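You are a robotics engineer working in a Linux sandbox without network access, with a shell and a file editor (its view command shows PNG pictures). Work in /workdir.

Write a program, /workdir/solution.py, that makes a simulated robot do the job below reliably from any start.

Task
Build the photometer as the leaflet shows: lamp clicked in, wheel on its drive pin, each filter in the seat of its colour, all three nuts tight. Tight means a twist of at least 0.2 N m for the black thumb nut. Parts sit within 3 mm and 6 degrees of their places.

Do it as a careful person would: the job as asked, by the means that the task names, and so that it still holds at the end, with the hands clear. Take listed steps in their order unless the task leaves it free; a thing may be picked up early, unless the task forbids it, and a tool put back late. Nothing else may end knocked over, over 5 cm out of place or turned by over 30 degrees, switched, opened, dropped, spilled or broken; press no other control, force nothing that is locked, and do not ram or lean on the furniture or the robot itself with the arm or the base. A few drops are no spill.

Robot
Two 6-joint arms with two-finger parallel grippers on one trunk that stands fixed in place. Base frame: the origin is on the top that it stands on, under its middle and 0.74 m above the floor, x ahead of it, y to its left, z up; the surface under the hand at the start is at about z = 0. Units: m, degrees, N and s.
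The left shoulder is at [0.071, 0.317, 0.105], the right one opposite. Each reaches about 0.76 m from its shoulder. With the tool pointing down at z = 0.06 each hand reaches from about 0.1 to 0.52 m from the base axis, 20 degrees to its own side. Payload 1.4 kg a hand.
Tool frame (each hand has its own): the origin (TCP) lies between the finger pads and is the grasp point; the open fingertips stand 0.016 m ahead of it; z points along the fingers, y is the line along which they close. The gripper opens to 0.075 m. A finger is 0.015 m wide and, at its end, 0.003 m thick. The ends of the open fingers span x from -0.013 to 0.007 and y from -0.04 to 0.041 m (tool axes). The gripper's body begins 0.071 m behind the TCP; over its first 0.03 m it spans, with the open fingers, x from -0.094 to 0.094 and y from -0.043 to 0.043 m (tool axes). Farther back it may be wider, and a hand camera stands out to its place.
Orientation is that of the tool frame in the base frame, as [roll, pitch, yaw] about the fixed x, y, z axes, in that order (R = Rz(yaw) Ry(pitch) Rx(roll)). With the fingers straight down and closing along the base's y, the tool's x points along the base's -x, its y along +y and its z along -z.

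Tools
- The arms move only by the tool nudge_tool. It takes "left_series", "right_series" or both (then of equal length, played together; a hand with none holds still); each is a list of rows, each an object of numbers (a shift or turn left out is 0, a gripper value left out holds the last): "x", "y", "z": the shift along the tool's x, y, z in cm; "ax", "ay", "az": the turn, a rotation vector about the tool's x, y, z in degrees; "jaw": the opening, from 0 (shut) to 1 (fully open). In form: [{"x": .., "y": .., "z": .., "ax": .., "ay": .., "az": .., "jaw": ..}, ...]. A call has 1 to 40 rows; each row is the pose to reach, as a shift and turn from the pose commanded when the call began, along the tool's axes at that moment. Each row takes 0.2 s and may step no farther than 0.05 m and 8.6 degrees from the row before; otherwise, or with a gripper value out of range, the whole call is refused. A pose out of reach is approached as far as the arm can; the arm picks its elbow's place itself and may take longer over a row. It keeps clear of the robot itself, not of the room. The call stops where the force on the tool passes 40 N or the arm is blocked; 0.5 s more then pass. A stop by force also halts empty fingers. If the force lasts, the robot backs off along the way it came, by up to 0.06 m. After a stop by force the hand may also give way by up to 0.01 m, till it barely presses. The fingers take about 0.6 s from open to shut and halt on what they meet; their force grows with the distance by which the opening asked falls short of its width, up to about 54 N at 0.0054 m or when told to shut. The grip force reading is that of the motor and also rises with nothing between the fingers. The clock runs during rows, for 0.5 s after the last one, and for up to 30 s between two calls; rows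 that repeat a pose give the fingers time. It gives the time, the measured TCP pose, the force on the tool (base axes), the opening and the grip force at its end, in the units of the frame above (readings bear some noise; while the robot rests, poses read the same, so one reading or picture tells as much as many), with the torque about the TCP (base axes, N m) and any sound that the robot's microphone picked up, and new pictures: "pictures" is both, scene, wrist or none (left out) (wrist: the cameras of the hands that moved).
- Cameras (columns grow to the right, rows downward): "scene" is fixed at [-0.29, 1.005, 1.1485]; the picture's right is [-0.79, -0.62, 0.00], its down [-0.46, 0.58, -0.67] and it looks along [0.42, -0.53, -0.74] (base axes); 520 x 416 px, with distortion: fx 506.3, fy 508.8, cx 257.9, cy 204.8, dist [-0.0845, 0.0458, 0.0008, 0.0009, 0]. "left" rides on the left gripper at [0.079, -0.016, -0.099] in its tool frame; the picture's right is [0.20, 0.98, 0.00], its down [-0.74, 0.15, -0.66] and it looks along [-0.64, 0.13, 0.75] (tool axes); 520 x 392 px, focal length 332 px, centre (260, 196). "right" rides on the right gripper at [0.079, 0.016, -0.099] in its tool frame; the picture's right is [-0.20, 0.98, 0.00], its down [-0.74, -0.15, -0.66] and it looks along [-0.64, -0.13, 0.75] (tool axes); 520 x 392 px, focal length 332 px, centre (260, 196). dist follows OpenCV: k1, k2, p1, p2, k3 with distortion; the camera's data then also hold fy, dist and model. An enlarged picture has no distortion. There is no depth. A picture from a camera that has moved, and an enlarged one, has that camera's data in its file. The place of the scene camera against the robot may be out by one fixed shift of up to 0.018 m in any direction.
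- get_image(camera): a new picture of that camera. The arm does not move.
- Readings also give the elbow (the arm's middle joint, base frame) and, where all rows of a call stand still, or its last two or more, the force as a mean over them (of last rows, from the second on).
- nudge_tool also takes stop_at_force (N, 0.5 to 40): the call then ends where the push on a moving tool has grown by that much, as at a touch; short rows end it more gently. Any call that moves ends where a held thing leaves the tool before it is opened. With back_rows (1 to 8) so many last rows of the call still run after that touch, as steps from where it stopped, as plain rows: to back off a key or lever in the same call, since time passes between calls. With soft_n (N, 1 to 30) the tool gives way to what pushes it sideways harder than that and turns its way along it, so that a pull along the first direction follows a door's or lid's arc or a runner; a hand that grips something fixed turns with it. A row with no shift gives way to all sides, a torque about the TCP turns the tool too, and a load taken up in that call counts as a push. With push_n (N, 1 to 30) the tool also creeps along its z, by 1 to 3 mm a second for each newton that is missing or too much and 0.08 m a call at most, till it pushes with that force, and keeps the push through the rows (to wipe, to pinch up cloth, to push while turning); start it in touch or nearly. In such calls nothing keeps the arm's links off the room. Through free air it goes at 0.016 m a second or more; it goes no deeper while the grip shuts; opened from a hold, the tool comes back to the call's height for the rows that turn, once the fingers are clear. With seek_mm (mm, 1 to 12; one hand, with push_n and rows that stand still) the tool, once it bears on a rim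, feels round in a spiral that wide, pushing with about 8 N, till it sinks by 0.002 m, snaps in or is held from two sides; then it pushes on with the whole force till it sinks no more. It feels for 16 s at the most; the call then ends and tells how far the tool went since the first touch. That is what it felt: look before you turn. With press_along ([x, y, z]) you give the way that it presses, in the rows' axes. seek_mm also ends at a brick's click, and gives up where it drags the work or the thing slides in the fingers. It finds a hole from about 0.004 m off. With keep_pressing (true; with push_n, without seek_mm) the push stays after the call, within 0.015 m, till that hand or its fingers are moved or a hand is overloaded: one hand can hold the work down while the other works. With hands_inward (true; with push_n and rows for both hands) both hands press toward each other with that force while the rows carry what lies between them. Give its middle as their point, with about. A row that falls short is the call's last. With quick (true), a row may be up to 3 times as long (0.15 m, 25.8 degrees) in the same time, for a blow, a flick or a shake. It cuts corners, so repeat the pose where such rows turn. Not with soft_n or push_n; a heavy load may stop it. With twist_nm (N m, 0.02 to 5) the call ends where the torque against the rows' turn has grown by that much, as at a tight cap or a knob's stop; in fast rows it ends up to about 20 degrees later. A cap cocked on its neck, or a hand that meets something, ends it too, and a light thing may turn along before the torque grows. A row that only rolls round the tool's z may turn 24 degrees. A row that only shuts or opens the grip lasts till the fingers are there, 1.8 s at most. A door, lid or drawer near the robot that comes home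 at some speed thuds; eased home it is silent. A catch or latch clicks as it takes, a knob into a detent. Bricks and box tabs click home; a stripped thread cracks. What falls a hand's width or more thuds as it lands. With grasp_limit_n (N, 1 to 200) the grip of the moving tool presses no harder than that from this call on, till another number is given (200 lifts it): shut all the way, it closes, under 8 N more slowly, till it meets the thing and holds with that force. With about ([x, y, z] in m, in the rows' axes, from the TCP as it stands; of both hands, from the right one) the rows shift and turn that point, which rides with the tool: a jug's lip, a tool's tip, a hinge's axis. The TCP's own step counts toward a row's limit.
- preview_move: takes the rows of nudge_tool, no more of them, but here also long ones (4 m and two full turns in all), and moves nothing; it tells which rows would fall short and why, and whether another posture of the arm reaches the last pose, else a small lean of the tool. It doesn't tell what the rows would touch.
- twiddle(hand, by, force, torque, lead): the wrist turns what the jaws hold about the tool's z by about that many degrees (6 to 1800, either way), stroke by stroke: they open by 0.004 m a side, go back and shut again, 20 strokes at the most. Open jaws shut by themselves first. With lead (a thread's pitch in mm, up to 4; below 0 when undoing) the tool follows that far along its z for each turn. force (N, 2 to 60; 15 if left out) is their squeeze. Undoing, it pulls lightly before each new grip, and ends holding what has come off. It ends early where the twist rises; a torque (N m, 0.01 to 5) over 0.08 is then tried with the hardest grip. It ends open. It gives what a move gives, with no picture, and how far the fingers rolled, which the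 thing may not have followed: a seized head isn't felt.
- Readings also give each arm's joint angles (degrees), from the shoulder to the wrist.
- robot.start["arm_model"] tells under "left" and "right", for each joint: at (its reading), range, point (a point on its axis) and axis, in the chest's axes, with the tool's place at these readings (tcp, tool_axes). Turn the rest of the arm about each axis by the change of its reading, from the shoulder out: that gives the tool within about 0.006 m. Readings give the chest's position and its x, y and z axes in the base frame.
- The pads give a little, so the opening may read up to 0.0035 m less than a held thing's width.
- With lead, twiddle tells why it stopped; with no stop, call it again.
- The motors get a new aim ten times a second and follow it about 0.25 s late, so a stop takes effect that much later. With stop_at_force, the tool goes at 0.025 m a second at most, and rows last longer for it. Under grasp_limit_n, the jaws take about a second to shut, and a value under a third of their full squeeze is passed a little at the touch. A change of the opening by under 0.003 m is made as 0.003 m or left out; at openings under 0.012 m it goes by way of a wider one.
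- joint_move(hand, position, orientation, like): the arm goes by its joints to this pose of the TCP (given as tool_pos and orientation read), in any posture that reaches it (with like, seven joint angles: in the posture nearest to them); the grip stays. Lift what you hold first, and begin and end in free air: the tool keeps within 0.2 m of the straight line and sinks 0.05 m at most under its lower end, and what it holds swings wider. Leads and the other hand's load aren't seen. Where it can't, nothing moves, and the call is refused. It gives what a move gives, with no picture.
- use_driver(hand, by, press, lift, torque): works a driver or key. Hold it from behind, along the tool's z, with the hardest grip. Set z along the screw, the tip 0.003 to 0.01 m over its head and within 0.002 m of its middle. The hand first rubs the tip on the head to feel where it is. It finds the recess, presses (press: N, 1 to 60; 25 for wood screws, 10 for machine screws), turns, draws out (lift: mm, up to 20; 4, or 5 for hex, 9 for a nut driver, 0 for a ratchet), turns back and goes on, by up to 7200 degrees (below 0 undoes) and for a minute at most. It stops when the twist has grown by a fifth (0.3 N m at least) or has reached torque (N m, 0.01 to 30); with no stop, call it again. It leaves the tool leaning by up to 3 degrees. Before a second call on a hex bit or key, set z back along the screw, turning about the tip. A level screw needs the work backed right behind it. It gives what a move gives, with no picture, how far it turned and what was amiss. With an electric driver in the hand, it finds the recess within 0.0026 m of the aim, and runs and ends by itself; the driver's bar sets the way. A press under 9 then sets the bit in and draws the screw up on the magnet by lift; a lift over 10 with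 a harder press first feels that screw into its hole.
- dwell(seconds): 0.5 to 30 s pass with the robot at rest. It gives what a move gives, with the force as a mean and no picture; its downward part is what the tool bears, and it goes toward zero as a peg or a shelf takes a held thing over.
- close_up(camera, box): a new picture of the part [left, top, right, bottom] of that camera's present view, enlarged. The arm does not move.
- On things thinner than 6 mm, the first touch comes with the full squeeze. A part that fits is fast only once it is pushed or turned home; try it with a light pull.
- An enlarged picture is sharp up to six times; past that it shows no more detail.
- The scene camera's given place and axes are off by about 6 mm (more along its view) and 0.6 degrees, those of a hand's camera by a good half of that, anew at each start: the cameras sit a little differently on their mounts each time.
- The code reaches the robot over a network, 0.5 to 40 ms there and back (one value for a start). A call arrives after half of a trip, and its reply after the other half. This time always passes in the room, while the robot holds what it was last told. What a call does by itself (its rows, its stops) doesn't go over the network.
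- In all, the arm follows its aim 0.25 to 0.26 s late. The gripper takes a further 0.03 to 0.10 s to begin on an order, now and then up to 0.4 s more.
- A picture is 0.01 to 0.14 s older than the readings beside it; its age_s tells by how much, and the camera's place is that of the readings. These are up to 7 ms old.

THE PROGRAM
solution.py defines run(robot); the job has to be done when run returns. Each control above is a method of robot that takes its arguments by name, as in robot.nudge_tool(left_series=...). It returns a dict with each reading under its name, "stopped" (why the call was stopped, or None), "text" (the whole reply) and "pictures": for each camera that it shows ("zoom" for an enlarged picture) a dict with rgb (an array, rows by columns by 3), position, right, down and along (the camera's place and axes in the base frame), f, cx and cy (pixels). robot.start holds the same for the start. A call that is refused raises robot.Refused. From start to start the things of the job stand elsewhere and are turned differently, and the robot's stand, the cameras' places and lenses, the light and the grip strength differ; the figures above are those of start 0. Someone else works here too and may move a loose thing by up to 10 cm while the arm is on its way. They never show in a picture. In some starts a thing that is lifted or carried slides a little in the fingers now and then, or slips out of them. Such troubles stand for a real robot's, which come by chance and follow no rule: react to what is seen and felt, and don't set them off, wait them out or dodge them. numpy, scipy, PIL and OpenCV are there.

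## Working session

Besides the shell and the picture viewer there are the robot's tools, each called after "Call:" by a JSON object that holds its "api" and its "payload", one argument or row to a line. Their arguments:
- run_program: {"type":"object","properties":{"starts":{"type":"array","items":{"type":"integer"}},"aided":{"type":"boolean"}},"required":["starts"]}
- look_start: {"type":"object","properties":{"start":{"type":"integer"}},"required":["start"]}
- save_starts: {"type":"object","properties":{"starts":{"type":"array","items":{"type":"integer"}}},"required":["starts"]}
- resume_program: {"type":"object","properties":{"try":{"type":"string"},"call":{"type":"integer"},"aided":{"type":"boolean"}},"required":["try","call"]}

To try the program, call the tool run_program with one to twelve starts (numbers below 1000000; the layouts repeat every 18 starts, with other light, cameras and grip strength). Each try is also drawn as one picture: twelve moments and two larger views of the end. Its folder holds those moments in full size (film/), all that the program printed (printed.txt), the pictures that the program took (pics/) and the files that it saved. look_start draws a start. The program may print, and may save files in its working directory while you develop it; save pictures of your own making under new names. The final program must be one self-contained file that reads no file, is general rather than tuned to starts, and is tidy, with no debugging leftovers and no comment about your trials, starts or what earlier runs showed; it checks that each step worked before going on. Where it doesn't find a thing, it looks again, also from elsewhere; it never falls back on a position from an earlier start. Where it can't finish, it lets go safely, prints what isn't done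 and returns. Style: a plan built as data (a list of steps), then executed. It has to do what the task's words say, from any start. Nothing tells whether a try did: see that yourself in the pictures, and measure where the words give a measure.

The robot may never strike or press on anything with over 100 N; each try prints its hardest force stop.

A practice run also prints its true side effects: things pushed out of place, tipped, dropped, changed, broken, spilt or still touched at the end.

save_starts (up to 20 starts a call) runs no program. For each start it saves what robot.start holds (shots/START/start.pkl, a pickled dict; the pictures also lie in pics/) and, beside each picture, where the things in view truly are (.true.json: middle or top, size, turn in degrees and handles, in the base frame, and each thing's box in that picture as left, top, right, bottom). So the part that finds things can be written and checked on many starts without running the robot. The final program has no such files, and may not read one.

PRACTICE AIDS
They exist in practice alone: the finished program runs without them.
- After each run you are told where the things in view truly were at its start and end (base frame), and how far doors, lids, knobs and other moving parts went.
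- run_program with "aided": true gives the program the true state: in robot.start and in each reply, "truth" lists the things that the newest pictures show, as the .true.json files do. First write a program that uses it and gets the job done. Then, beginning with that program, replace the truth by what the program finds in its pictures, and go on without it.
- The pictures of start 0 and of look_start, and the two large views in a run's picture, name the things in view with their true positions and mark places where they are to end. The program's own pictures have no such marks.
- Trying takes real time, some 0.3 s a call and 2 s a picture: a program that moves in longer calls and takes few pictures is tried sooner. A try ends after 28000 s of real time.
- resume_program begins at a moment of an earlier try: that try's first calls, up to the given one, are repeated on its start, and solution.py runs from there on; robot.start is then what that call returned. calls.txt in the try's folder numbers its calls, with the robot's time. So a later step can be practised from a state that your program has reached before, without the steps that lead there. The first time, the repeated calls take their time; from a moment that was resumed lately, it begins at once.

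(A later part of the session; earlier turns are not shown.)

```bash
cd /workdir/dev; sed -n "/^STEP 0 0/,/^STEP 1 2/p" ../runs/040_start91/log.txt | grep -v "refit\|travel\|run<move" | sed 's/ T\[[^]]*\]//' | cut -c1-220 | head -120; head -c 1500 ../runs/040_start91/printed.txt
```

```text
STEP 0 0 lamp plug
  fit33 measure lamp plug q0.87 n103 at[ 159.9 -327.3    3.9] d[-0.4  0.5  2.7 -0.1 -0.1 -0. ]
  fit34 measure diffuser q0.86 n106 at[ 232.  -342.     1.5] d[ 0.3 -0.9  1.6 -0.2  0.  -0. ]
  fit35 measure lamp plug q0.97 n103 at[ 159.8 -326.8    5.1] d[-0.1  0.5  1.1 -0.3 -0.  -0. ]
  fit36 measure lamp plug q0.92 n104 at[ 159.9 -326.9    5.3] d[ 0.1 -0.2  0.2 -0.4  0.1 -0. ]
#112 192s r set_fingers<take 1 p[ 165.2 -331.4   23.3] F[-0.6  0.7  0.1] o16.8 {'grasp_limit_n': 40}
#113 199s r run<convey 30 p[ 338.4 -114.2   71.9] F[ 0.2 -1.4  2.4] o16.8 
  fit37 line_up lamp plug q0.94 n68 at[ 325.6 -119.1   50.5] d[-0.1  0.3  0.5 -0.6 -0.1 -0. ]
  fit38 see_guide guide q0.88 n342 at[ 324.9 -100.5    0.6] d[-0.9 -0.1  0.6  0.2  0.  -0. ]
  fit39 line_up lamp plug q0.95 n68 at[ 325.  -118.3   48.8] d[-0.  -0.1 -0.  -0.1  0.  -0. ]
  fit40 see_guide guide q0.88 n339 at[ 325.5 -101.2    0.3] d[-0.3 -0.7  0.3  0.2  0.1 -0.1]
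#122 204s r lower<insert 4 p[ 336.1 -112.7   56.6] F[-0.8 -1.3  7.5] o16.8 {'stop_at_force': 16}
#123 205s r lower<insert 3 p[ 335.7 -112.4   55.5] F[-0.6 -1.8 10.6] o16.8 {'stop_at_force': 16}
  fit41 line_up lamp plug q0.95 n68 at[ 324.2 -118.5   36. ] d[-0.   0.   0.1  0.   0.  -0. ]
  fit42 see_guide guide q0.85 n302 at[ 324.1 -100.9   -1.3] d[-1.7 -0.5 -1.3  0.1 -0.2  0.2]
#126 206s r click<attempt 1 p[ 335.5 -112.1   54.4] F[-0.1 -3.  11.2] o16.8 
#127 207s r click<attempt 1 p[ 335.1 -111.9   53.4] F[ 1.7 -2.8 13.9] o16.8 
#128 208s r click<attempt 1 p[ 335.3 -111.9   50.9] F[-1.9 -4.2 11.6] o16.8  heard: snap
#129 209s r click<attempt 2 p[ 335.4 -111.9   51.4] F[-0.4 -2.7  8.4] o16.8 
#130 210s r let_go<attempt 1 p[ 335.5 -111.9   51.4] F[-3.7 -3.6  6.8] o16.8 
#131 210s r set_fingers<let_go 1 p[ 335.5 -112.3   50.5] F[0.  0.7 1.5] o25.9 
#133 213s r set_fingers<check 1 p[ 337.5 -112.5   67.2] F[ 0.3  0.  -2.4] o39.8 
  fit43 see_guide guide q0.89 n340 at[ 325.1 -101.3    0.5] d[-0.7 -0.9  0.5  0.2 -0.1 -0. ]
  fit44 check lamp plug q0.96 n105 at[ 325.  -118.9   33.2] d[0.  0.4 0.7 0.7 0.3 0. ]
== checkpoint 1_0 call 135 t=213 wall=315
STEP 1 0 diffuser
  fit45 measure diffuser q0.87 n103 at[ 231.7 -339.7    2.2] d[-0.3  2.3  0.7 -0.2  0.  -0. ]
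  fit46 measure spacer q0.74 n126 at[ 258.7 -382.6    5. ] d[-0.7  1.1  3.2 -0.6  0.3  0. ]
  fit47 measure diffuser q0.94 n103 at[ 231.4 -340.5    5.1] d[-0.3 -0.8  2.8 -0.2  0.  -0. ]
  fit48 measure diffuser q0.85 n104 at[ 231.6 -340.2    5.2] d[ 0.2  0.3  0.2 -0.3  0.1  0. ]
#145 229s r set_fingers<take 1 p[ 243.  -336.2   28.2] F[-2.   0.2  0.2] o24.8 {'grasp_limit_n': 40}
#146 235s r run<convey 27 p[ 338.9 -115.3   82.8] F[0.  0.3 2.1] o24.8 
  fit49 line_up diffuser q0.91 n69 at[ 325.  -118.4   61.3] d[-0.1  0.3  0.2 -0.6  0.3  0. ]
  fit50 see_guide guide q0.86 n421 at[324.  -99.8  -0.1] d[-1.7  0.6 -0.1  0.1 -0.   0.1]
  fit51 line_up diffuser q0.91 n69 at[ 323.6 -115.1   59. ] d[ 0.  -0.1 -0.1  0.1  0.1  0. ]
  fit52 see_guide guide q0.86 n376 at[324.2 -99.6  -0.2] d[-1.6  0.8 -0.2  0.1 -0.   0.2]
#155 241s r lower<insert 6 p[ 333.3 -105.5   60.4] F[-1.1 -1.5 14.5] o24.8 {'stop_at_force': 16}
  fit53 line_up diffuser q0.62 n53 at[ 321.8 -113.4   43.3] d[ 0.3 -1.8  1.9  8.4 -1.   0.1]
  fit54 see_guide guide q0.87 n337 at[ 324.1 -101.9   -2. ] d[-1.7 -1.5 -2.   0.  -0.5  0.2]
  fit55 line_up diffuser q0.95 n52 at[ 329.9 -124.4   53.6] d[ 1.2 -2.5 -0.2 16.2 -3.3  0. ]
  fit56 see_guide guide q0.84 n425 at[ 324.6 -101.4    0. ] d[-1.1 -1.   0.   0.2 -0.1 -0.1]
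  fit57 line_up diffuser q0.95 n52 at[ 322.9 -118.8   58.9] d[-0.  -0.  -0.1  0.  -0.1 -0. ]
  fit58 see_guide guide q0.89 n301 at[ 324.7 -101.4    0. ] d[-1.  -0.9  0.   0.2  0.1 -0.1]
#166 249s r lower<insert 6 p[ 330.9 -110.8   57.4] F[ 2.2 -4.1 11.2] o24.8 {'stop_at_force': 16}
  fit59 line_up diffuser q0.95 n53 at[ 321.6 -112.5   46. ] d[ 0.1 -0.4  0.7  2.7 -0.9 -0.2]
  fit60 see_guide guide q0.91 n307 at[ 323.7 -100.8   -1.6] d[-2.1 -0.4 -1.6  0.1 -0.4  0.3]
#169 259s r feel_for_hole<insert 2 p[ 333.3 -116.7   49.2] F[-0.8 -0.6  1.7] o24.8 {'push_n': 5, 'seek_mm': 4, 'press_along': [-0.5298764181565353, -0.007086932859438309, 0.8480452563774215]} the right tool went since th
#170 260s r lower<insert 3 p[ 332.4 -115.1   49.6] F[ 5.2 -2.6  2.4] o24.8 {'stop_at_force': 16}
#171 261s r lower<insert 3 p[ 332.4 -114.6   49.2] F[ 1.7 -5.   6.3] o24.8 {'stop_at_force': 16}
#172 262s r lower<insert 3 p[ 332.3 -115.    49. ] F[ 4.1 -4.2  8.4] o24.8 {'stop_at_force': 16}
  fit61 line_up diffuser q0.95 n52 at[ 323.4 -116.6   38.6] d[ 0.2 -0.1  0.7  0.3 -0.2 -0.1]
  fit62 see_guide guide q0.90 n264 at[ 323.6 -100.8   -1.1] d[-2.2 -0.3 -1.1  0.2 -0.4  0.3]
  fit63 line_up diffuser q0.90 n52 at[ 327.1 -119.    53.2] d[-0.1  0.2  0.2 -0.7 -0.  -0. ]
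  fit64 see_guide guide q0.90 n306 at[ 324.3 -101.7    0.6] d[-1.4 -1.3  0.6  0.1 -0.1 -0.2]
  fit65 line_up diffuser q0.90 n52 at[ 324.4 -119.8   57.1] d[-0.  -0.  -0.1  0.  -0.1 -0. ]
  fit66 see_guide guide q0.90 n304 at[ 324.2 -101.4    0.6] d[-1.6 -1.   0.6  0.  -0.  -0.2]
#183 269s r lower<insert 6 p[ 331.1 -112.1   54.7] F[-0.1 -8.4 12.4] o24.8 {'stop_at_force': 16}
  fit67 line_up diffuser q0.84 n54 at[ 322.7 -113.1   46.2] d[ 0.4  0.   1.5 -0.1  0.4  0.1]
  fit68 see_guide guide q0.93 n296 at[323.4 -99.8  -1.6] d[-2.3  0.6 -1.6  0.1 -0.2  0.3]
#186 277s r feel_for_hole<insert 2 p[ 331.7 -115.6   49.1] F[-1.5 -1.   1.7] o24.8 {'push_n': 5, 'seek_mm': 4, 'press_along': [-0.5654078236016112, -0.014152265348816388, 0.8246900668709343]} the right tool went since th
#187 278s r lower<insert 3 p[ 332.  -114.1   49.3] F[ 4.  -4.9  4.9] o24.8 {'stop_at_force': 16}
#188 280s r lower<insert 3 p[ 331.8 -114.4   48.8] F[-1.  -5.7  7.3] o24.8 {'stop_at_force': 16}
#189 281s r lower<insert 3 p[ 331.7 -114.3   48.2] F[-0.9 -7.1 11. ] o24.8 {'stop_at_force': 16}
  fit69 line_up diffuser q0.85 n55 at[ 323.2 -115.6   40.1] d[ 0.1  0.2  0.8 -0.6  0.5  0.1]
  fit70 see_guide guide q0.90 n267 at[ 323.  -100.8   -2.3] d[-2.8 -0.4 -2.3  0.1 -0.7  0.4]
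  fit71 line_up diffuser q0.80 n55 at[ 325.3 -120.6   49.8] d[0.1 0.1 0.  0.  0.4 0.2]
  fit72 see_guide guide q0.89 n292 at[ 324.5 -102.     0.6] d[-1.3 -1.5  0.6  0.1 -0.1 -0.2]
  fit73 line_up diffuser q0.79 n52 at[ 324.1 -120.6   55.3] d[-0.2 -0.3 -1.3  0.9 -0.1  0. ]
  fit74 see_guide guide q0.89 n297 at[ 324.3 -101.5    0.9] d[-1.4 -1.   0.9  0.1 -0.1 -0.2]
#200 288s r lower<insert 6 p[ 330.6 -111.3   52.4] F[-0.2 -1.5  8.1] o24.8 {'stop_at_force': 16}
  fit75 line_up diffuser q0.88 n55 at[ 322.4 -112.4   44.8] d[ 0.3  0.   1.4 -0.1  0.3  0.1]
  fit76 see_guide guide q0.91 n292 at[ 323.5 -100.4   -1. ] d[-2.3  0.  -1.   0.2 -0.2  0.2]
#203 305s r feel_for_hole<insert 2 p[ 332.6 -116.1   48.4] F[ 1.2 -0.9  8.1] o24.8 {'push_n': 5, 'seek_mm': 4, 'press_along': [-0.5621408798212358, 0.0036302070848802568, 0.8270335258200406]} the right tool went since th
#204 306s r lower<insert 4 p[ 331.1 -113.1   47.5] F[-3.1 -4.1 13.2] o24.8 {'stop_at_force': 16}
  fit77 line_up diffuser q0.78 n56 at[ 323.  -114.4   40.4] d[ 0.2 -0.   0.8  0.   0.5  0.2]
  fit78 see_guide guide q0.91 n278 at[ 323.7 -102.2   -3.1] d[-2.1 -1.8 -3.1  0.2 -0.8  0.3]
  fit79 line_up diffuser q0.88 n52 at[ 329.  -122.7   42.6] d[-0.5 -1.3 -6.   3.5 -0.5  0.1]
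  fit80 see_guide guide q0.90 n302 at[ 325.7 -103.6   -1.2] d[-0.1 -3.1 -1.2  0.4 -0.6 -0.2]
  fit81 line_up diffuser q0.90 n52 at[ 331.5 -127.6   49.2] d[-0.  -0.  -0.4  0.  -0.1 -0. ]
  fit82 see_guide guide q0.70 n354 at[ 324.2 -101.6    0.2] d[-1.6 -1.2  0.2  0.  -0.1 -0.2]
#215 314s r lower<insert 6 p[ 330.1 -111.1   55.8] F[ 0.  -0.5  6. ] o24.8 {'stop_at_force': 16}
#216 316s r lower<insert 5 p[ 329.3 -111.    54.4] F[ 1.9 -1.6  9.4] o24.8 {'stop_at_force': 16}
  fit83 line_up diffuser q0.87 n52 at[ 320.7 -111.8   41.7] d[ 0.  -0.  -0.2  0.  -0.1 -0. ]
  fit84 see_guide guide q0.83 n348 at[ 323.4 -101.3   -1.9] d[-2.4 -0.8 -1.9  0.2 -0.4  0.3]
!! 1 0 Trouble('the diffuser does not go in') insert<attempt
== checkpoint 1_1 call 218 t=316 wall=509
STEP 1 1 diffuser
#219 351s r run<convey 38 p[ 191.5 -151.3   19.5] F[-2.1  0.4  1.9] o24.8 
#222 354s r lower<set_down 4 p[ 190.1 -140.6   20. ] F[-0.7 -0.2  1.7] o24.8 {'stop_at_force': 16}
#223 355s r lower<set_down 3 p[ 189.2 -142.5   19.4] F[1.  1.2 7. ] o24.8 {'stop_at_force': 16}
#224 356s r let_go<set_down 1 p[ 189.2 -143.7   19.8] F[1.5 5.  4.4] o24.8 
#225 357s r set_fingers<let_go 1 p[ 188.1 -142.9   18.7] F[-0.3 -0.1  1.1] o33.8 
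  rec85 diffuser 1p q0.93 n45 lead[ 179.7 -161.4    8.2] mid[ 180.2 -162.3    7.8] lean0 1s
  rec86 diffuser 2p q0.94 n88 lead[ 179.7 -161.4    8.2] mid[ 179.7 -162.1    7.6] lean0 4s
  rec87 diffuser 3p q0.95 n123 lead[ 179.7 -161.4    8.2] mid[ 179.9 -162.1    7.6] lean0 7s
  fit88 measure diffuser q0.98 n103 at[ 178.9 -162.6    0.7] d[-1.  -0.6  0.1  0.1 -0.  -0. ]
  fit89 measure diffuser q0.99 n103 at[ 178.9 -162.7    0.6] d[-0.  -0.  -0.1 -0.   0.1  0. ]
  fit90 measure diffuser q0.04 n88 at[ 172.3 -158.9    1.2] d[-6.6  3.8  0.6 -0.1 -0.1  0. ]
!! 1 1 Trouble('the diffuser is not where it was') lose<look_closely<take<attempt
== checkpoint 1_2 call 246 t=393 wall=649
STEP 1 2 diffuser
[1.0 call 218 insert<attempt] Trying again: the diffuser does not go in.
[1.1 call 246 lose<look_closely<take<attempt] Trying again: the diffuser is not where it was.
[1.2 call 281 check<attempt] Trying again: the diffuser is not in its place.
[1.3 call 321 check<attempt] Trying again: the diffuser is not in its place.
[1.4 call 362 check<attempt] Trying again: the diffuser is not in its place.
[1.5 call 391 check<attempt] Trying again: the diffuser is not in its place.
[1.6 call 420 check<attempt] Trying again: the diffuser is not in its place.
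[1.7 call 449 check<attempt] Trying again: the diffuser is not in its place.
[1.8 call 479 check<attempt] Trying again: the diffuser is not in its place.
[1.9 call 507 check<attempt] Trying again: the diffuser is not in its place.
[1.10 call 547 check<attempt] Trying again: the diffuser is not in its place.
[1.11 call 587 check<attempt] Trying again: the diffuser is not in its place.
Stopped, because too many attempts have failed. Not put in: diffuser, wheel, thumb nut, red filter, orange filter, yellow filter, green filter, teal filter, blue filter, purple filter, white filter, spacer, spacer, bridge, thumb nut, thumb nut, vial, hood.
t=895 wall=1332 calls=588
```

```bash
cd /workdir/dev; cat src/35_finding.py; sed -n 150,281p src/30_vision.py
```

```text
# ------------------------------------------------------------ finding things

FLOOR = 2.0  # between the table and the bottom of a tray
TABLE = np.stack(np.meshgrid(np.arange(0, 701, 5.0), np.arange(-850, 851, 5.0), 0.0, indexing="ij"), -1)[:, :, 0]
SCREEN = np.array([(x, y, 0.0) for y in range(-14, 15) for x in range(-14, 15)])  # a thing reaches 12 cells of it


def on_table(place):
    return (-50 < place[0]) & (place[0] < 720) & (abs(place[1]) < 900)


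def bare_table(pictures):
    """For each point of TABLE, 1 if most of the pictures that show it show plain grey there."""
    plain = seen = 0
    for picture in pictures:
        _, saturation, brightness = picture.hsv
        smooth = cv2.blur(norm(picture.edges, axis=2), (5, 5)) < 0.3
        pixels = picture.project(TABLE)
        plain += sample(picture.clear * (smooth & (saturation < 0.12) & (abs(brightness - 0.9) < 0.35)), pixels)
        seen += sample(picture.clear, pixels)
        picture.forget()
    return cv2.medianBlur(np.uint8(plain > 0.55 * seen), 5)


def backdrop(bare, parts):
    """Pillars that stand for the leaflet and for whatever else lies behind the bare table and the parts."""
    free = bare > 0
    for thing in parts:
        free |= thing.distance(TABLE + (0, 0, 2)) < 35
    ends = grey_closing(np.where(free, TABLE[..., 0], 0).max(0), 40)
    return [Thing(PILLAR, shift(x + 55, y)) for x, y in zip(ends[::6], TABLE[0, ::6, 1]) if 450 < x < 680]


def sightings(kind, picture):
    """(score, pose) for each spot in the picture that looks like such a thing, best first."""
    found = []
    for score, pose in picture.plan.spots(kind, FLOOR):
        if score > 0.25 and on_table(pose[:, 3]):
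            laid = fit(kind.shape, pose, slack((2, 2, 3), (1, 1, 3)), [picture])
            standing = np.exp(-((laid.pose[2, 3] - FLOOR) / 12) ** 2)
            found.append((laid.quality * picture.likeness(kind, laid.pose[None])[0] * standing, laid.pose))
    return sorted(found, key=lambda each: -each[0])


def votes(kind, pictures, seen):
    """(score, thing) for each place where the pictures agree on such a thing, given what is seen in each."""
    top = circle(kind.rings[0][0], kind.rings[0][1], 6, kind.ring_at)
    result = []
    for _, pose in sum(seen, []):
        scores, weights, poses = [], [], []
        for picture, each in zip(pictures, seen):
            away = norm(picture.eye[:3, 3] - pose[:3, 3])
            near = [(score, other) for score, other in each if norm(other[:2, 3] - pose[:2, 3]) < 4 + away / 60]
            if near or picture.sees(carried(pose, top)).all():
                score, other = near[0] if near else (0, pose)
                scores.append(score), weights.append(min(2, (450 / away) ** 4)), poses.append(other)
        merit = np.multiply(scores, weights)
        agreed = levelled(poses[merit.argmax()])
        agreed[:3, 3] = np.average([other[:3, 3] for other in poses], 0, merit + 1e-6)
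        result.append((0.75 * merit.sum() / (sum(weights) + 0.3) + 0.25 * max(scores), Thing(kind, agreed)))
    return result


def find_things(kinds, pictures, known, wanted=lambda thing: True):
    """The best match for each of the kinds among what stands on the table, where no other thing does."""
    seen = {kind: [] for kind in kinds}
    for picture in pictures:
        for kind in seen:
            seen[kind].append(sightings(kind, picture))
        picture.forget()
    candidates = [vote for kind in seen for vote in votes(kind, pictures, seen[kind]) if vote[0] > 0.35 and wanted(vote[1])]
    missing, found = list(kinds), []
    for score, thing in sorted(candidates, key=lambda vote: -vote[0] - bool(vote[1].kind.period)):
        foot = thing.place + [0, 0, 1.0]
        if thing.kind in missing and all(other.distance(foot[None])[0] > 4 for other in known + found):
            missing.remove(thing.kind)
            found.append(thing)
    return found


def find_base(picture, guess=None):
    """The base's fit in a picture whose camera may be some degrees off, or None."""
    guesses = [pose for _, pose in picture.plan.spots(BASE, 0)[:2] if on_table(pose[:, 3])] if guess is None else [guess]
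    for pose in guesses:
        laid = fit(BASE.shape, pose, slack((3, 3, 10) if guess is None else 10, 2), [picture], margin=5)
        if laid.good(0.6, 150):
            return fit(BASE.shape, laid.pose, slack(3, 2), [picture], margin=5)
    return None


@cache
def attitudes(kind):
    """How a thing looks from every side: its poses about a line of sight, by lean, and for each its edges and colours.

    Edges and colours are weights on the cells of SCREEN, with one layer after the other.
    """
    leans, spins = np.arange(0, 75 if kind.period else 181, 12) * DEG, turn(2, np.arange(0, 360, 10) * DEG)
    poses, edges, colours = [], [], []

    def cells(points):
        at = np.round(points[..., :2] * 300 / (300 + points[..., 2:]) * 12 / kind.reach).astype(int).clip(-14, 14) + 14
        return 29 * at[..., 1] + at[..., 0]

    def weights(values, cell, layers):
        row = np.broadcast_to(np.arange(len(cell))[:, None], cell.shape)
        return csr_matrix((values.ravel(), (row.ravel(), cell.ravel())), (len(cell), layers * len(SCREEN)), np.float32)

    for lean in leans:
        for yaw in np.arange(0, kind.period + 1e-9, 15 * DEG):
            pose = turn(0, np.pi + lean) @ turn(2, yaw) @ inv(kind.middle)
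            eye, turned = (inv(pose) @ shift(z=-300))[:3, 3], spins @ pose
            points, directions = kind.shape.outline(eye)
            apart = np.unique(cells(carried(pose, points)), return_index=True)[1]
            along = directions[apart] @ turned[:, :2, :3].transpose(0, 2, 1)
            angle, cell = 2 * np.arctan2(along[..., 0], -along[..., 1]), cells(carried(turned, points[apart]))
            edges.append(weights(np.c_[np.cos(angle), np.sin(angle)] / len(apart), np.c_[cell, cell + len(SCREEN)], 2))
            patches = kind.colours(eye)
            cell = np.hstack([cells(carried(turned, points)) + i * len(SCREEN) for i, (_, points) in enumerate(patches)])
            colours.append(weights(np.full(cell.shape, 1 / cell.shape[1]), cell, len(patches)))
            poses.append(turned)
    return np.reshape(poses, (len(leans), -1, 4, 4)), vstack(edges), vstack(colours)


def new_edges(picture, known):
    """The picture's edges without those of the hand and the known things."""
    explained = np.uint8(picture.clear < 0.5)
    for thing in known:
        u, v = Outline(picture, *thing.solid, (), 1).pixels.round().astype(int).T
        explained[v, u] = 1
    return picture.edges * (1 - cv2.dilate(explained, np.ones((5, 5))))[..., None]


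def resting_frames(kind, picture, promise, known):
    """Where the middle of such a thing could rest behind the most promising pixels, with z along the line of sight."""
    eye, thickness = picture.eye[:3, 3], min(kind.radius, kind.height / 2)
    v, u = 2 * np.array(np.nonzero(promise[::2, ::2] > 0.02))
    rays = np.c_[(np.c_[u, v] - picture.centre) / picture.focal, np.ones(len(u))] @ picture.eye[:3, :3].T
    points = np.vstack([eye + rays * (z + thickness - eye[2]) / rays[:, 2:].clip(max=-0.1) for z in (FLOOR, 32, 62, 88)])
    resting = clearance(points, [thing for thing in known if thing.kind.height < 120]) < thickness + 8
    fine = np.flatnonzero(resting & (clearance(points, known) > 0.4 * thickness) & (norm(points - eye, axis=1) < 1.6 * eye[2]))
    points = points[fine[np.argsort(-np.tile(promise[v, u], 4)[fine])]]
    points = points[on_table(points.T) & picture.shows(points, [thing.solid for thing in known if thing.kind is PILLAR])]
    frames = shift(*points[:8000].T)
    sight = frames[:, :3, 3] - eye
    across = np.cross(picture.eye[:3, 1], sight)
    axes = np.stack([across, np.cross(sight, across), sight], 2)
    frames[:, :3, :3] = axes / norm(axes, axis=1, keepdims=True)
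    return frames


def glimpses(kind, picture, known, count, apart):
    """The likeliest (score, pose) for such a thing in any attitude; at one place, their axes are that far apart."""
    turned, edges, colours = attitudes(kind)
    picture = picture.shrunk(min(1, 20 * picture.eye[2, 3] / picture.focal / kind.reach))
    fresh = cv2.GaussianBlur(new_edges(picture, known), (0, 0), 0.9)
    tints = [picture.colour_map(colour) for colour, _ in (*kind.patches, *kind.flanks)]
    promise = cv2.blur(np.max(tints, 0), (27, 27)) * cv2.blur(norm(fresh, axis=2), (27, 27))
    frames, scores, poses = resting_frames(kind, picture, promise, known), [[]], [np.zeros((0, 4, 4))]
    for first in range(0, len(frames), 500):
        pixels = picture.project(carried(frames[first:first + 500], SCREEN * kind.reach / 12))
        merit = ((edges @ np.hstack(cv2.split(sample(fresh, pixels))).T)
                 * (colours @ np.hstack([sample(tint, pixels) for tint in tints]).T))
        for options, merits in zip(turned, np.split(merit, len(turned))):
            scores.append(merits.max(0)), poses.append(frames[first:first + 500] @ options[merits.argmax(0)])
    scores, poses, found = np.concatenate(scores), np.concatenate(poses) @ kind.middle, []
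    while len(found) < count and scores.max(initial=0) > 0.1:
        best = poses[scores.argmax()]
        found.append((scores.max(), best @ inv(kind.middle)))
        scores[(norm(poses[:, :2, 3] - best[:2, 3], axis=1) < kind.reach) & (lean_of(inv(best) @ poses) <= apart)] = 0
    return found


def matched(kind, pose, pictures, others):
    """(score, pose) of a thing that is laid on each of the pictures, starting from a rough pose."""
    for error in (4, 1.5):
        spread = slack(error, np.array([1.5, 1.5, 1.5 if kind.period else 0.01]) * error, kind.middle)
        fits = [fit(kind.shape, pose, spread, [picture], others, 1) for picture in pictures]
        certainty, pull = inv(spread @ spread.T) / 10, np.zeros(6)
        for laid in fits:
            if laid.good(0.1):
                weights = Calibration.weights(laid, 1, 1) * laid.quality ** 2
                certainty += weights.T @ weights
                pull += weights.T @ weights @ twist_of(inv(pose) @ laid.pose)
        pose = pose @ twisted(np.linalg.solve(certainty, pull))
    total, length = 0, 1
    for laid, picture in zip(fits, pictures):
        if laid.count:
            outline = Outline(picture, kind.shape, laid.pose, others, 1)
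            lengths, tint = outline.lengths(), picture.tint(kind, laid.pose, others)
            total += outline.agreement(np.zeros((1, 6)), 0, lengths)[0] * tint ** 0.5 * lengths.sum()
            length += lengths.sum()
    return Fit(pose, total / length, length)


def recognised(kind, pictures, guesses, known):
    """The fit that explains most in close pictures from several sides, whichever way up the thing lies."""
    guesses = guesses + [pose for picture in pictures for _, pose in glimpses(kind, picture, known, 4, 30 * DEG)]
    others = [thing.solid for thing in known]
    fits = sorted((matched(kind, pose, pictures, others) for pose in guesses), key=lambda laid: -laid.evidence)
    for laid in fits[:0 if kind.period else 2]:
        fits.append(matched(kind, laid.pose @ kind.flip, pictures, others))
    return max(fits, key=lambda laid: laid.evidence, default=Fit(None))
        steps = np.arange(-reach - 1.5, reach + 1.6, 0.5)
        grid = self.pixels[:, None] + steps[:, None] * self.across[:, None]
        profile = sum(sample(self.picture.rgb, grid + k * self.along[:, None]) for k in (-1.5, 0, 1.5))
        slope = norm(profile[:, 4:] - profile[:, :-4], axis=2) / 6
        before, here, after = slope[:, :-2], slope[:, 1:-1], slope[:, 2:]
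        merit = np.sqrt(here) * (here >= after) * (here > before) * np.exp(-1.4 * (steps[3:-3] / reach) ** 2)
        best = np.arange(len(merit)), merit.argmax(1)
        before, here, after = before[best], here[best], after[best]
        miss = steps[3:-3][best[1]] + 0.25 * (before - after) / np.minimum(before - 2 * here + after, -1e-6)
        return miss, (merit[best] > 0) * here ** 2 / (here ** 2 + (3 * self.picture.grain) ** 2)


@dataclass
class Fit:
    pose: np.ndarray
    quality: float = 0.0  # from 0 for no likeness to 1 for every edge in place
    count: int = 0  # edge points in view
    certainty: np.ndarray = None  # inverse covariance of a twist of the pose, from the pictures alone

    def good(self, quality=0.3, count=25):
        return self.quality > quality and self.count >= count

    @property
    def evidence(self):
        return (self.quality - 0.45) * np.sqrt(self.count)


def slack(shifts, turns, frame=np.eye(4)):
    """The twists by which a guess may be off: millimetres along and degrees about the axes of a frame."""
    axes = frame[:3, :3]
    twists = np.block([[axes, np.cross(frame[:3, 3], axes.T).T], [np.zeros((3, 3)), axes]])
    return twists * np.r_[np.broadcast_to(shifts, 3), np.broadcast_to(turns, 3) * DEG]


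def search(outline, spread):
    """The twist, within about twice the spread, that lays the outline best on the picture's edges."""
    random = np.random.default_rng(0)
    motion = outline.motion @ spread
    squares, axes = np.linalg.eigh(np.einsum("nij,nik->jk", motion, motion) / len(motion))
    squares = abs(squares)
    seeds, width = np.zeros((1, 6)), 1.5 * np.sqrt(squares[-1])
    cell = width / 2
    while width > 1:
        steps = random.normal(size=(1200, 6)) / np.sqrt(0.7 + squares / width ** 2) @ axes.T
        tries = np.vstack([seeds, seeds[random.integers(len(seeds), size=len(steps))] + steps])
        merit = outline.agreement(tries @ spread.T, max(0.8, width / 5)) * np.exp(-0.01 * (tries ** 2).sum(1))
        tries = tries[np.argsort(-merit)]
        rivals = np.unique(np.round(tries @ axes * np.sqrt(squares) / cell)[:, -2:], axis=0, return_index=True)[1]
        seeds, width = np.vstack([tries[:10], tries[np.sort(rivals)[1:9]]]), 0.65 * width
    return spread @ seeds[0]


def fit(shape, guess, spread, pictures, others=(), margin=2.0):
    """Lays a shape on the pictures' edges, from a guess and the slack that it has."""
    def outlines(pose):
        every = [Outline(picture, shape, pose, others, margin) for picture in pictures]
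        return [outline for outline in every if len(outline.pixels) >= 8]

    first = outlines(guess)
    if not first:
        return Fit(guess)
    pose, certainty = guess @ twisted(search(first[0], spread)), None
    for reach in (5, 4, 4, 3, 3, 2, 2, 2):
        rows, misses = [np.zeros((0, 6))], [[]]
        for outline in outlines(pose):
            miss, clear = outline.misses(reach)
            noise = np.hypot(0.5, 0.15 * outline.scale)
            weight = np.sqrt(clear / (1 + (miss / np.maximum(noise, reach - 2.0)) ** 2)) / noise
            rows.append(weight[:, None] * np.einsum("ni,nij->nj", outline.across, outline.motion))
            misses.append(weight * miss)
        rows, prior = np.vstack(rows), inv(spread @ spread.T)
        certainty = rows.T @ rows
        pull = rows.T @ np.concatenate(misses) - prior @ twist_of(inv(guess) @ pose)
        pose = pose @ twisted(np.linalg.solve(certainty + prior, pull))
    last = outlines(pose)
    counts = [len(outline.pixels) for outline in last]
    quality = np.dot([outline.agreement(np.zeros((1, 6)), 0)[0] for outline in last], counts) / max(1, sum(counts))
    return Fit(pose, quality, sum(counts), certainty)


def ring_scores(edges, radius):
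    """For each pixel, how well the edges round it make a circle of that radius."""
    y, x = np.mgrid[-int(radius) - 2:int(radius) + 3, -int(radius) - 2:int(radius) + 3] + 1e-6
    band = np.exp(-((np.hypot(x, y) - radius) / max(0.7, 0.03 * radius)) ** 2)
    band /= band.sum() * (x * x + y * y)
    return cv2.filter2D(edges[0], -1, band * (x * x - y * y)) + cv2.filter2D(edges[1], -1, band * 2 * x * y)


class Plan:
    """A picture redrawn as if the camera looked straight down, so that level circles are round."""

    def __init__(self, picture):
        self.picture, self.known = picture, {}
        focal, (cx, cy) = picture.focal, picture.centre
        lens = np.array([[focal, 0, cx], [0, focal, cy], [0, 0, 1]]) @ picture.eye[:3, :3].T
        corners = np.array([(u, v, 1) for u in (0, picture.size[0]) for v in (0, picture.size[1])]) @ inv(lens).T
        corners = focal * np.clip(corners[:, :2] / np.maximum(-corners[:, 2:], 1e-3), -1.5, 1.5)
        self.origin = corners.min(0)
        size = np.maximum(corners.max(0) - self.origin, 8).astype(int)
        warp = lens @ [[1, 0, self.origin[0]], [0, 1, self.origin[1]], [0, 0, -focal]]
        image = cv2.warpPerspective(picture.rgb, warp, tuple(size), flags=cv2.INTER_LINEAR | cv2.WARP_INVERSE_MAP)
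        self.edges = cv2.split(edge_field(image, 3 * picture.grain))

    def circles(self, rings, floor):
        """Places (x, y, score) where such rings show on a thing that stands at the floor's height."""
        key = tuple(rings), floor
            eye, focal = self.picture.eye[:3, 3], self.picture.focal
            depth = max(eye[2] - floor - rings[0][1], 40)
            scores = sum(ring_scores(self.edges, radius * focal / depth) for radius, _ in rings) / len(rings)
            v, u = np.nonzero((scores >= cv2.dilate(scores, np.ones((7, 7)))) & (scores > 0.2))
            best = np.argsort(-scores[v, u])[:40]
            self.known[key] = np.c_[eye[:2] + (np.c_[u, v] + self.origin) * depth / focal, scores[v, u]][best]

    def spots(self, kind, floor):
        """The likeliest poses of such a thing, best first, each with a score from 0 to 1."""
        circles = self.circles(kind.rings, floor)
        if not len(circles):
            return []
        yaws = np.arange(0, kind.period + 1e-9, 3 * DEG)
        poses = shift(circles[:, :1], circles[:, 1:2], floor) @ turn(2, yaws) @ shift(*-np.array(kind.ring_at))
        likeness = self.picture.likeness(kind, poses.reshape(-1, 4, 4)).reshape(len(circles), -1)
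        scores, best = likeness.max(1) * circles[:, 2], likeness.argmax(1)
        return [(scores[i], poses[i, best[i]]) for i in np.argsort(-scores)[:6] if likeness[i, best[i]] > 0.35]


def table_grey(pictures):
    """The colour that a camera gives to the grey table."""
    pixels = np.vstack([picture.rgb[:250:4, ::4].reshape(-1, 3) for picture in pictures])
    pixels = pixels[(pixels.min(1) > np.maximum(60, 0.7 * pixels.max(1))) & (pixels.max(1) < 240)]
    return np.median(pixels / pixels.mean(1, keepdims=True), 0) * np.median(pixels.mean(1))
```

```bash
cd /workdir/dev; cat t18.py; cat ed.py; cat off.py; cat build.sh; cp -r src src_v5
```

```text
import sys
from t10 import *
class R: pass
def fake_play(self,joints,opening=None,touching=False,**o):
    T=self.chain.pose(np.array(joints));self.path=self.calibration.tool(np.array(joints));self.lim=joint_room(np.array(joints)).min()/DEG;T=T[-1]
    self.reply=dict(self.reply,**{self.side+'_tool_pos':T[:3,3]/1000,self.side+'_orientation':Rotation.from_matrix(T[:3,:3]).as_euler('xyz',degrees=True)},stopped=None)
    if opening is not None: self.reply[self.side+'_opening']=np.ravel(opening)[-1]/1000
    return True
Arm.play=fake_play
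for k in map(int,sys.argv[1:]):
    st,S,base,things=scene(k);r=R();r.start=st;b=Builder(r);t=time.time()
    for h in('left','right'):
        P=[s['pic'] for s in S if s['h']==h];g=table_grey(P)
        for p in P:p.grey=g
    loose=[Thing(kk,levelled(T)) for kk,T in things];pl=[l for l in loose if l.kind is PLUG][0];sp=[l for l in loose if l.kind is SPACER];df=[l for l in loose if l.kind is DIFFUSER][0]
    u=min(((s.place-df.place) for s in sp),key=norm)
    b.loose=[l for l in loose if l.kind is not NUT]+[Thing(NUT,shift(*(pl.place+u*i))) for i in(1,2,3)]
    b.built=[Thing(BASE,base)];b.bare=bare_table([s['pic'] for s in S]);bd=backdrop(b.bare,b.loose);b.fixed+=bd;line=f'{k:2} wall{len(bd)}:{min([x.place[0]-45 for x in bd]):.0f}'
    for a in b.arms: a.play([a.posture(*PARKED)])
    for step in PLAN:
      line+=f' {step.kind.name[:3]}'
      try:
        for tr in range(3):
            th,c=b.choose(step);b.take_turn(c.arm);a=c.arm;line+=f":{a.side[0]}{np.arcsin(c.grip[2,0])/-DEG:.0f}"
            a.travel(a.raised(th.pose@c.grip,60),b.room(),step.kind.grip[0]+16)
            a.play([a.calibration.joints(th.pose@c.grip)],step.kind.grip[0]-1.5);a.held=Thing(step.kind,inv(c.grip));b.loose.remove(th)
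            if c.spin is None:
                p=b.resting_place(step);a.convey(shift(z=12)@p,b.room());line+=f'@{p[0,3]:.0f},{p[1,3]:.0f}';a.held=None;b.loose.append(Thing(step.kind,levelled(p)));a.play([a.raised(a.tool,50)])
            else:
                T=b.target(step)@turn(2,c.spin);a.convey(shift(z=step.travel+GAP)@T,b.room());P=a.path@a.held.pose
                line+=f'z{np.median(P[:,2,3]):.0f}'+(f'L{lean_of(P).max()/DEG:.0f}' if lean_of(P).max()>5*DEG else '');a.held=None;b.built.append(Thing(step.kind,T));a.play([a.raised(T@c.grip,step.kind.height-step.kind.grip[1]+8)],40);break
      except (Trouble,Stuck) as e:
        line+=f'!!{e}';b.arm.held=None;b.built.append(Thing(step.kind,b.target(step)));b.arm.play([b.arm.posture(*PARKED)])
    print(line,f'{time.time()-t:.0f}s',flush=True)
def sub(path,old,new,count=1):
    path='/workdir/dev/src/'+path;s=open(path).read();assert old in s,(path,old[:60]);open(path,'w').write(s.replace(old,new,count))
def between(path,a,b,new):
    path='/workdir/dev/src/'+path;s=open(path).read();i=s.index(a);j=s.index(b,i) if b else len(s);open(path,'w').write(s[:i]+new+s[j:])
"""offline builder from a checkpoint"""
import sys;sys.path.insert(0,'/workdir/dev')
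import lib as M,hooks,pickle,numpy as np,time
from lib import *
class R: pass
def builder(path):
    r=R();r.start=pickle.load(open('/workdir/runs/'+path,'rb'))['start'];return hooks.load(r,M,path)[0]
#!/bin/sh
cat /workdir/dev/src/*.py > /workdir/dev/lib.py
```

```bash
cd /workdir/dev; sed -n 1,150p src/30_vision.py
```

```text
# -------------------------------------------------------------------- vision

def sample(image, pixels):
    pixels = pixels.astype(np.float32)
    return cv2.remap(image, pixels[..., 0], pixels[..., 1], cv2.INTER_LINEAR)


def edge_field(image, floor):
    """Edges as vectors at twice their angle: long where an edge is clear, whatever its sign."""
    gx, gy = cv2.Sobel(image, -1, 1, 0, scale=1 / 8), cv2.Sobel(image, -1, 0, 1, scale=1 / 8)
    xx, yy, xy = (cv2.transform(a * b, np.ones((1, 3))) for a, b in ((gx, gx), (gy, gy), (gx, gy)))
    return np.dstack([xx - yy, 2 * xy]) / (xx + yy + floor ** 2)[..., None]


class Picture:
    """One picture with its lens, the camera's pose and the hand that shows in it."""

    def __init__(self, data, eye, hand=None, grey=None):
        self.data, self.grey, self.colour_maps = data, grey, {}
        self.focal, self.centre = data["f"], np.array([data["cx"], data["cy"]]) - 0.5
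        self.size = np.array(data["rgb"].shape[1::-1])
        self.eye, self.hand = eye, hand

    def forget(self):
        """Frees the memory that all that was worked out from the picture takes."""
        self.colour_maps.clear()
        for name in ("rgb", "edges", "hsv", "plan"):
            vars(self).pop(name, None)

    def shrunk(self, factor):
        data = {name: self.data[name] * factor for name in ("f", "cx", "cy")}
        data["rgb"] = cv2.resize(self.data["rgb"], None, fx=factor, fy=factor, interpolation=cv2.INTER_AREA)
        return Picture(data, self.eye, self.hand, self.grey)

    @cached_property
    def rgb(self):
        return cv2.GaussianBlur(self.data["rgb"].astype(np.float32), (0, 0), 0.8)

    @cached_property
    def grain(self):
        """The slope of brightness that noise alone gives."""
        return max(0.5, float(np.median(norm(cv2.Sobel(self.rgb, -1, 1, 0, scale=1 / 8)[::3, ::3], axis=2))))

    @cached_property
    def edges(self):
        return edge_field(self.rgb, 3 * self.grain)

    @cached_property
    def hsv(self):
        return cv2.split(cv2.cvtColor(self.rgb / np.float32(self.grey), cv2.COLOR_RGB2HSV))

    @cached_property
    def clear(self):
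        """1 where the hand leaves the view free."""
        u, v = np.meshgrid(*((np.arange(0, size, 4) + 1.5 - at) / self.focal for size, at in zip(self.size, self.centre)))
        view = inv(self.hand[1]) @ self.eye
        far = carried(view, 1000 * np.c_[u.ravel(), v.ravel(), np.ones(u.size)])
        free = ~self.hand[0].hides(far, view[:3, 3], 1).reshape(u.shape)
        return cv2.resize(free.astype(np.float32), tuple(self.size))

    def colour_map(self, colour):
        """For each pixel, from 0 to 1, how well it fits the colour."""
        if colour not in self.colour_maps:
            hue, saturation, brightness = self.hsv
            ranges = COLOURS[colour]
            hue = wrapped(hue - np.float32(np.mean(ranges[0])), 360) + np.float32(np.mean(ranges[0]))
            outside = [np.maximum(np.maximum(low - value, value - high), 0) / softness for value, (low, high), softness
                       in zip((hue, saturation, brightness), ranges, (3, 0.08, 0.15))]
            self.colour_maps[colour] = np.exp(-sum(each ** 2 for each in outside)) * self.clear
        return self.colour_maps[colour]

    def likeness(self, kind, poses):
        """For each pose, from 0 to 1, how well the picture has the colours of a thing that stands there."""
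        shares = []
        for colour, points in kind.patches:
            pixels = self.project(carried(poses, points))
            found, seen = sample(self.colour_map(colour), pixels), sample(self.clear, pixels)
            shares.append((found.mean(1) + 0.03) / (seen.mean(1) + 0.1))
        return np.prod(shares, 0) ** (1 / len(shares))

    def tint(self, kind, pose, others):
        """From 0 to 1, how well the picture has the colours of a thing in any attitude."""
        shares, counts = [0.3], [1]
        for colour, points in kind.colours((inv(pose) @ self.eye)[:3, 3]):
            points = carried(pose, points)
            points = points[self.shows(points, others)]
            if len(points):
                shares.append(0.04 + 0.96 * sample(self.colour_map(colour), self.project(points)[None]).mean())
                counts.append(min(len(points), 8))
        return np.exp(np.average(np.log(shares), weights=counts))

    @cached_property
    def plan(self):
        return Plan(self)

    def sees(self, points):
        """Which far points are in the frame and beside the hand."""
        return sample(self.clear, self.project(points)[None])[0] > 0.5

    def project(self, points):
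        local = carried(inv(self.eye), points)
        return self.centre + self.focal * local[..., :2] / np.maximum(local[..., 2:], 1)

    def shows(self, points, others=(), margin=2.0):
        """Which points are in the frame and hidden neither by the hand nor by other (shape, pose) pairs."""
        pixels = self.project(points)
        seen = ((pixels > 3) & (pixels < self.size - 4)).all(1)
        for shape, pose, grown in [(*other, 0.5) for other in others] + ([(*self.hand, margin)] if self.hand else []):
            back = inv(pose)
            seen &= ~shape.hides(carried(back, points), (back @ self.eye)[:3, 3], grown)
        return seen


class Outline:
    """A shape's visible edge points in one picture, and how they move with the shape."""

    def __init__(self, picture, shape, pose, others, margin):
        self.picture = picture
        points, directions = shape.outline((inv(pose) @ picture.eye)[:3, 3])
        seen = picture.shows(carried(pose, points), others, margin)
        points, directions = points[seen], directions[seen]
        view = inv(picture.eye) @ pose
        local = carried(view, points)
        self.pixels = picture.project(carried(pose, points))
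        self.scale = picture.focal / local[:, 2]
        lens = np.zeros((len(points), 2, 3))
        lens[:, 0, 0] = lens[:, 1, 1] = 1
        lens[:, :, 2] = -local[:, :2] / local[:, 2:]
        by_shift = self.scale[:, None, None] * lens @ view[:3, :3]
        self.motion = np.concatenate([by_shift, np.cross(points[:, None], by_shift)], 2)
        along = np.einsum("nij,nj->ni", by_shift, directions)
        self.along = along / norm(along, axis=1, keepdims=True)
        self.across = self.along[:, ::-1] * [-1, 1]

    def lengths(self):
        """How much of the outline each point stands for, where lines that fall together count once."""
        apart = norm(self.pixels[:, None] - self.pixels, axis=2) / self.scale
        return 1 / np.exp(-(apart / 1.5) ** 2).sum(1)

    def agreement(self, twists, blur, weights=None):
        """How well the picture's edges follow the outline after each of the twists."""
        edges = cv2.GaussianBlur(self.picture.edges, (0, 0), blur) if blur else self.picture.edges
        found = sample(edges, self.pixels + np.tensordot(twists, self.motion, (1, 2)))
        x, y = self.across.T
        return np.average((found * np.c_[x * x - y * y, 2 * x * y]).sum(2), 1, weights)

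    def misses(self, reach):
        """How far across the outline the likeliest edge lies, in pixels, and how clear it is."""
        steps = np.arange(-reach - 1.5, reach + 1.6, 0.5)
```

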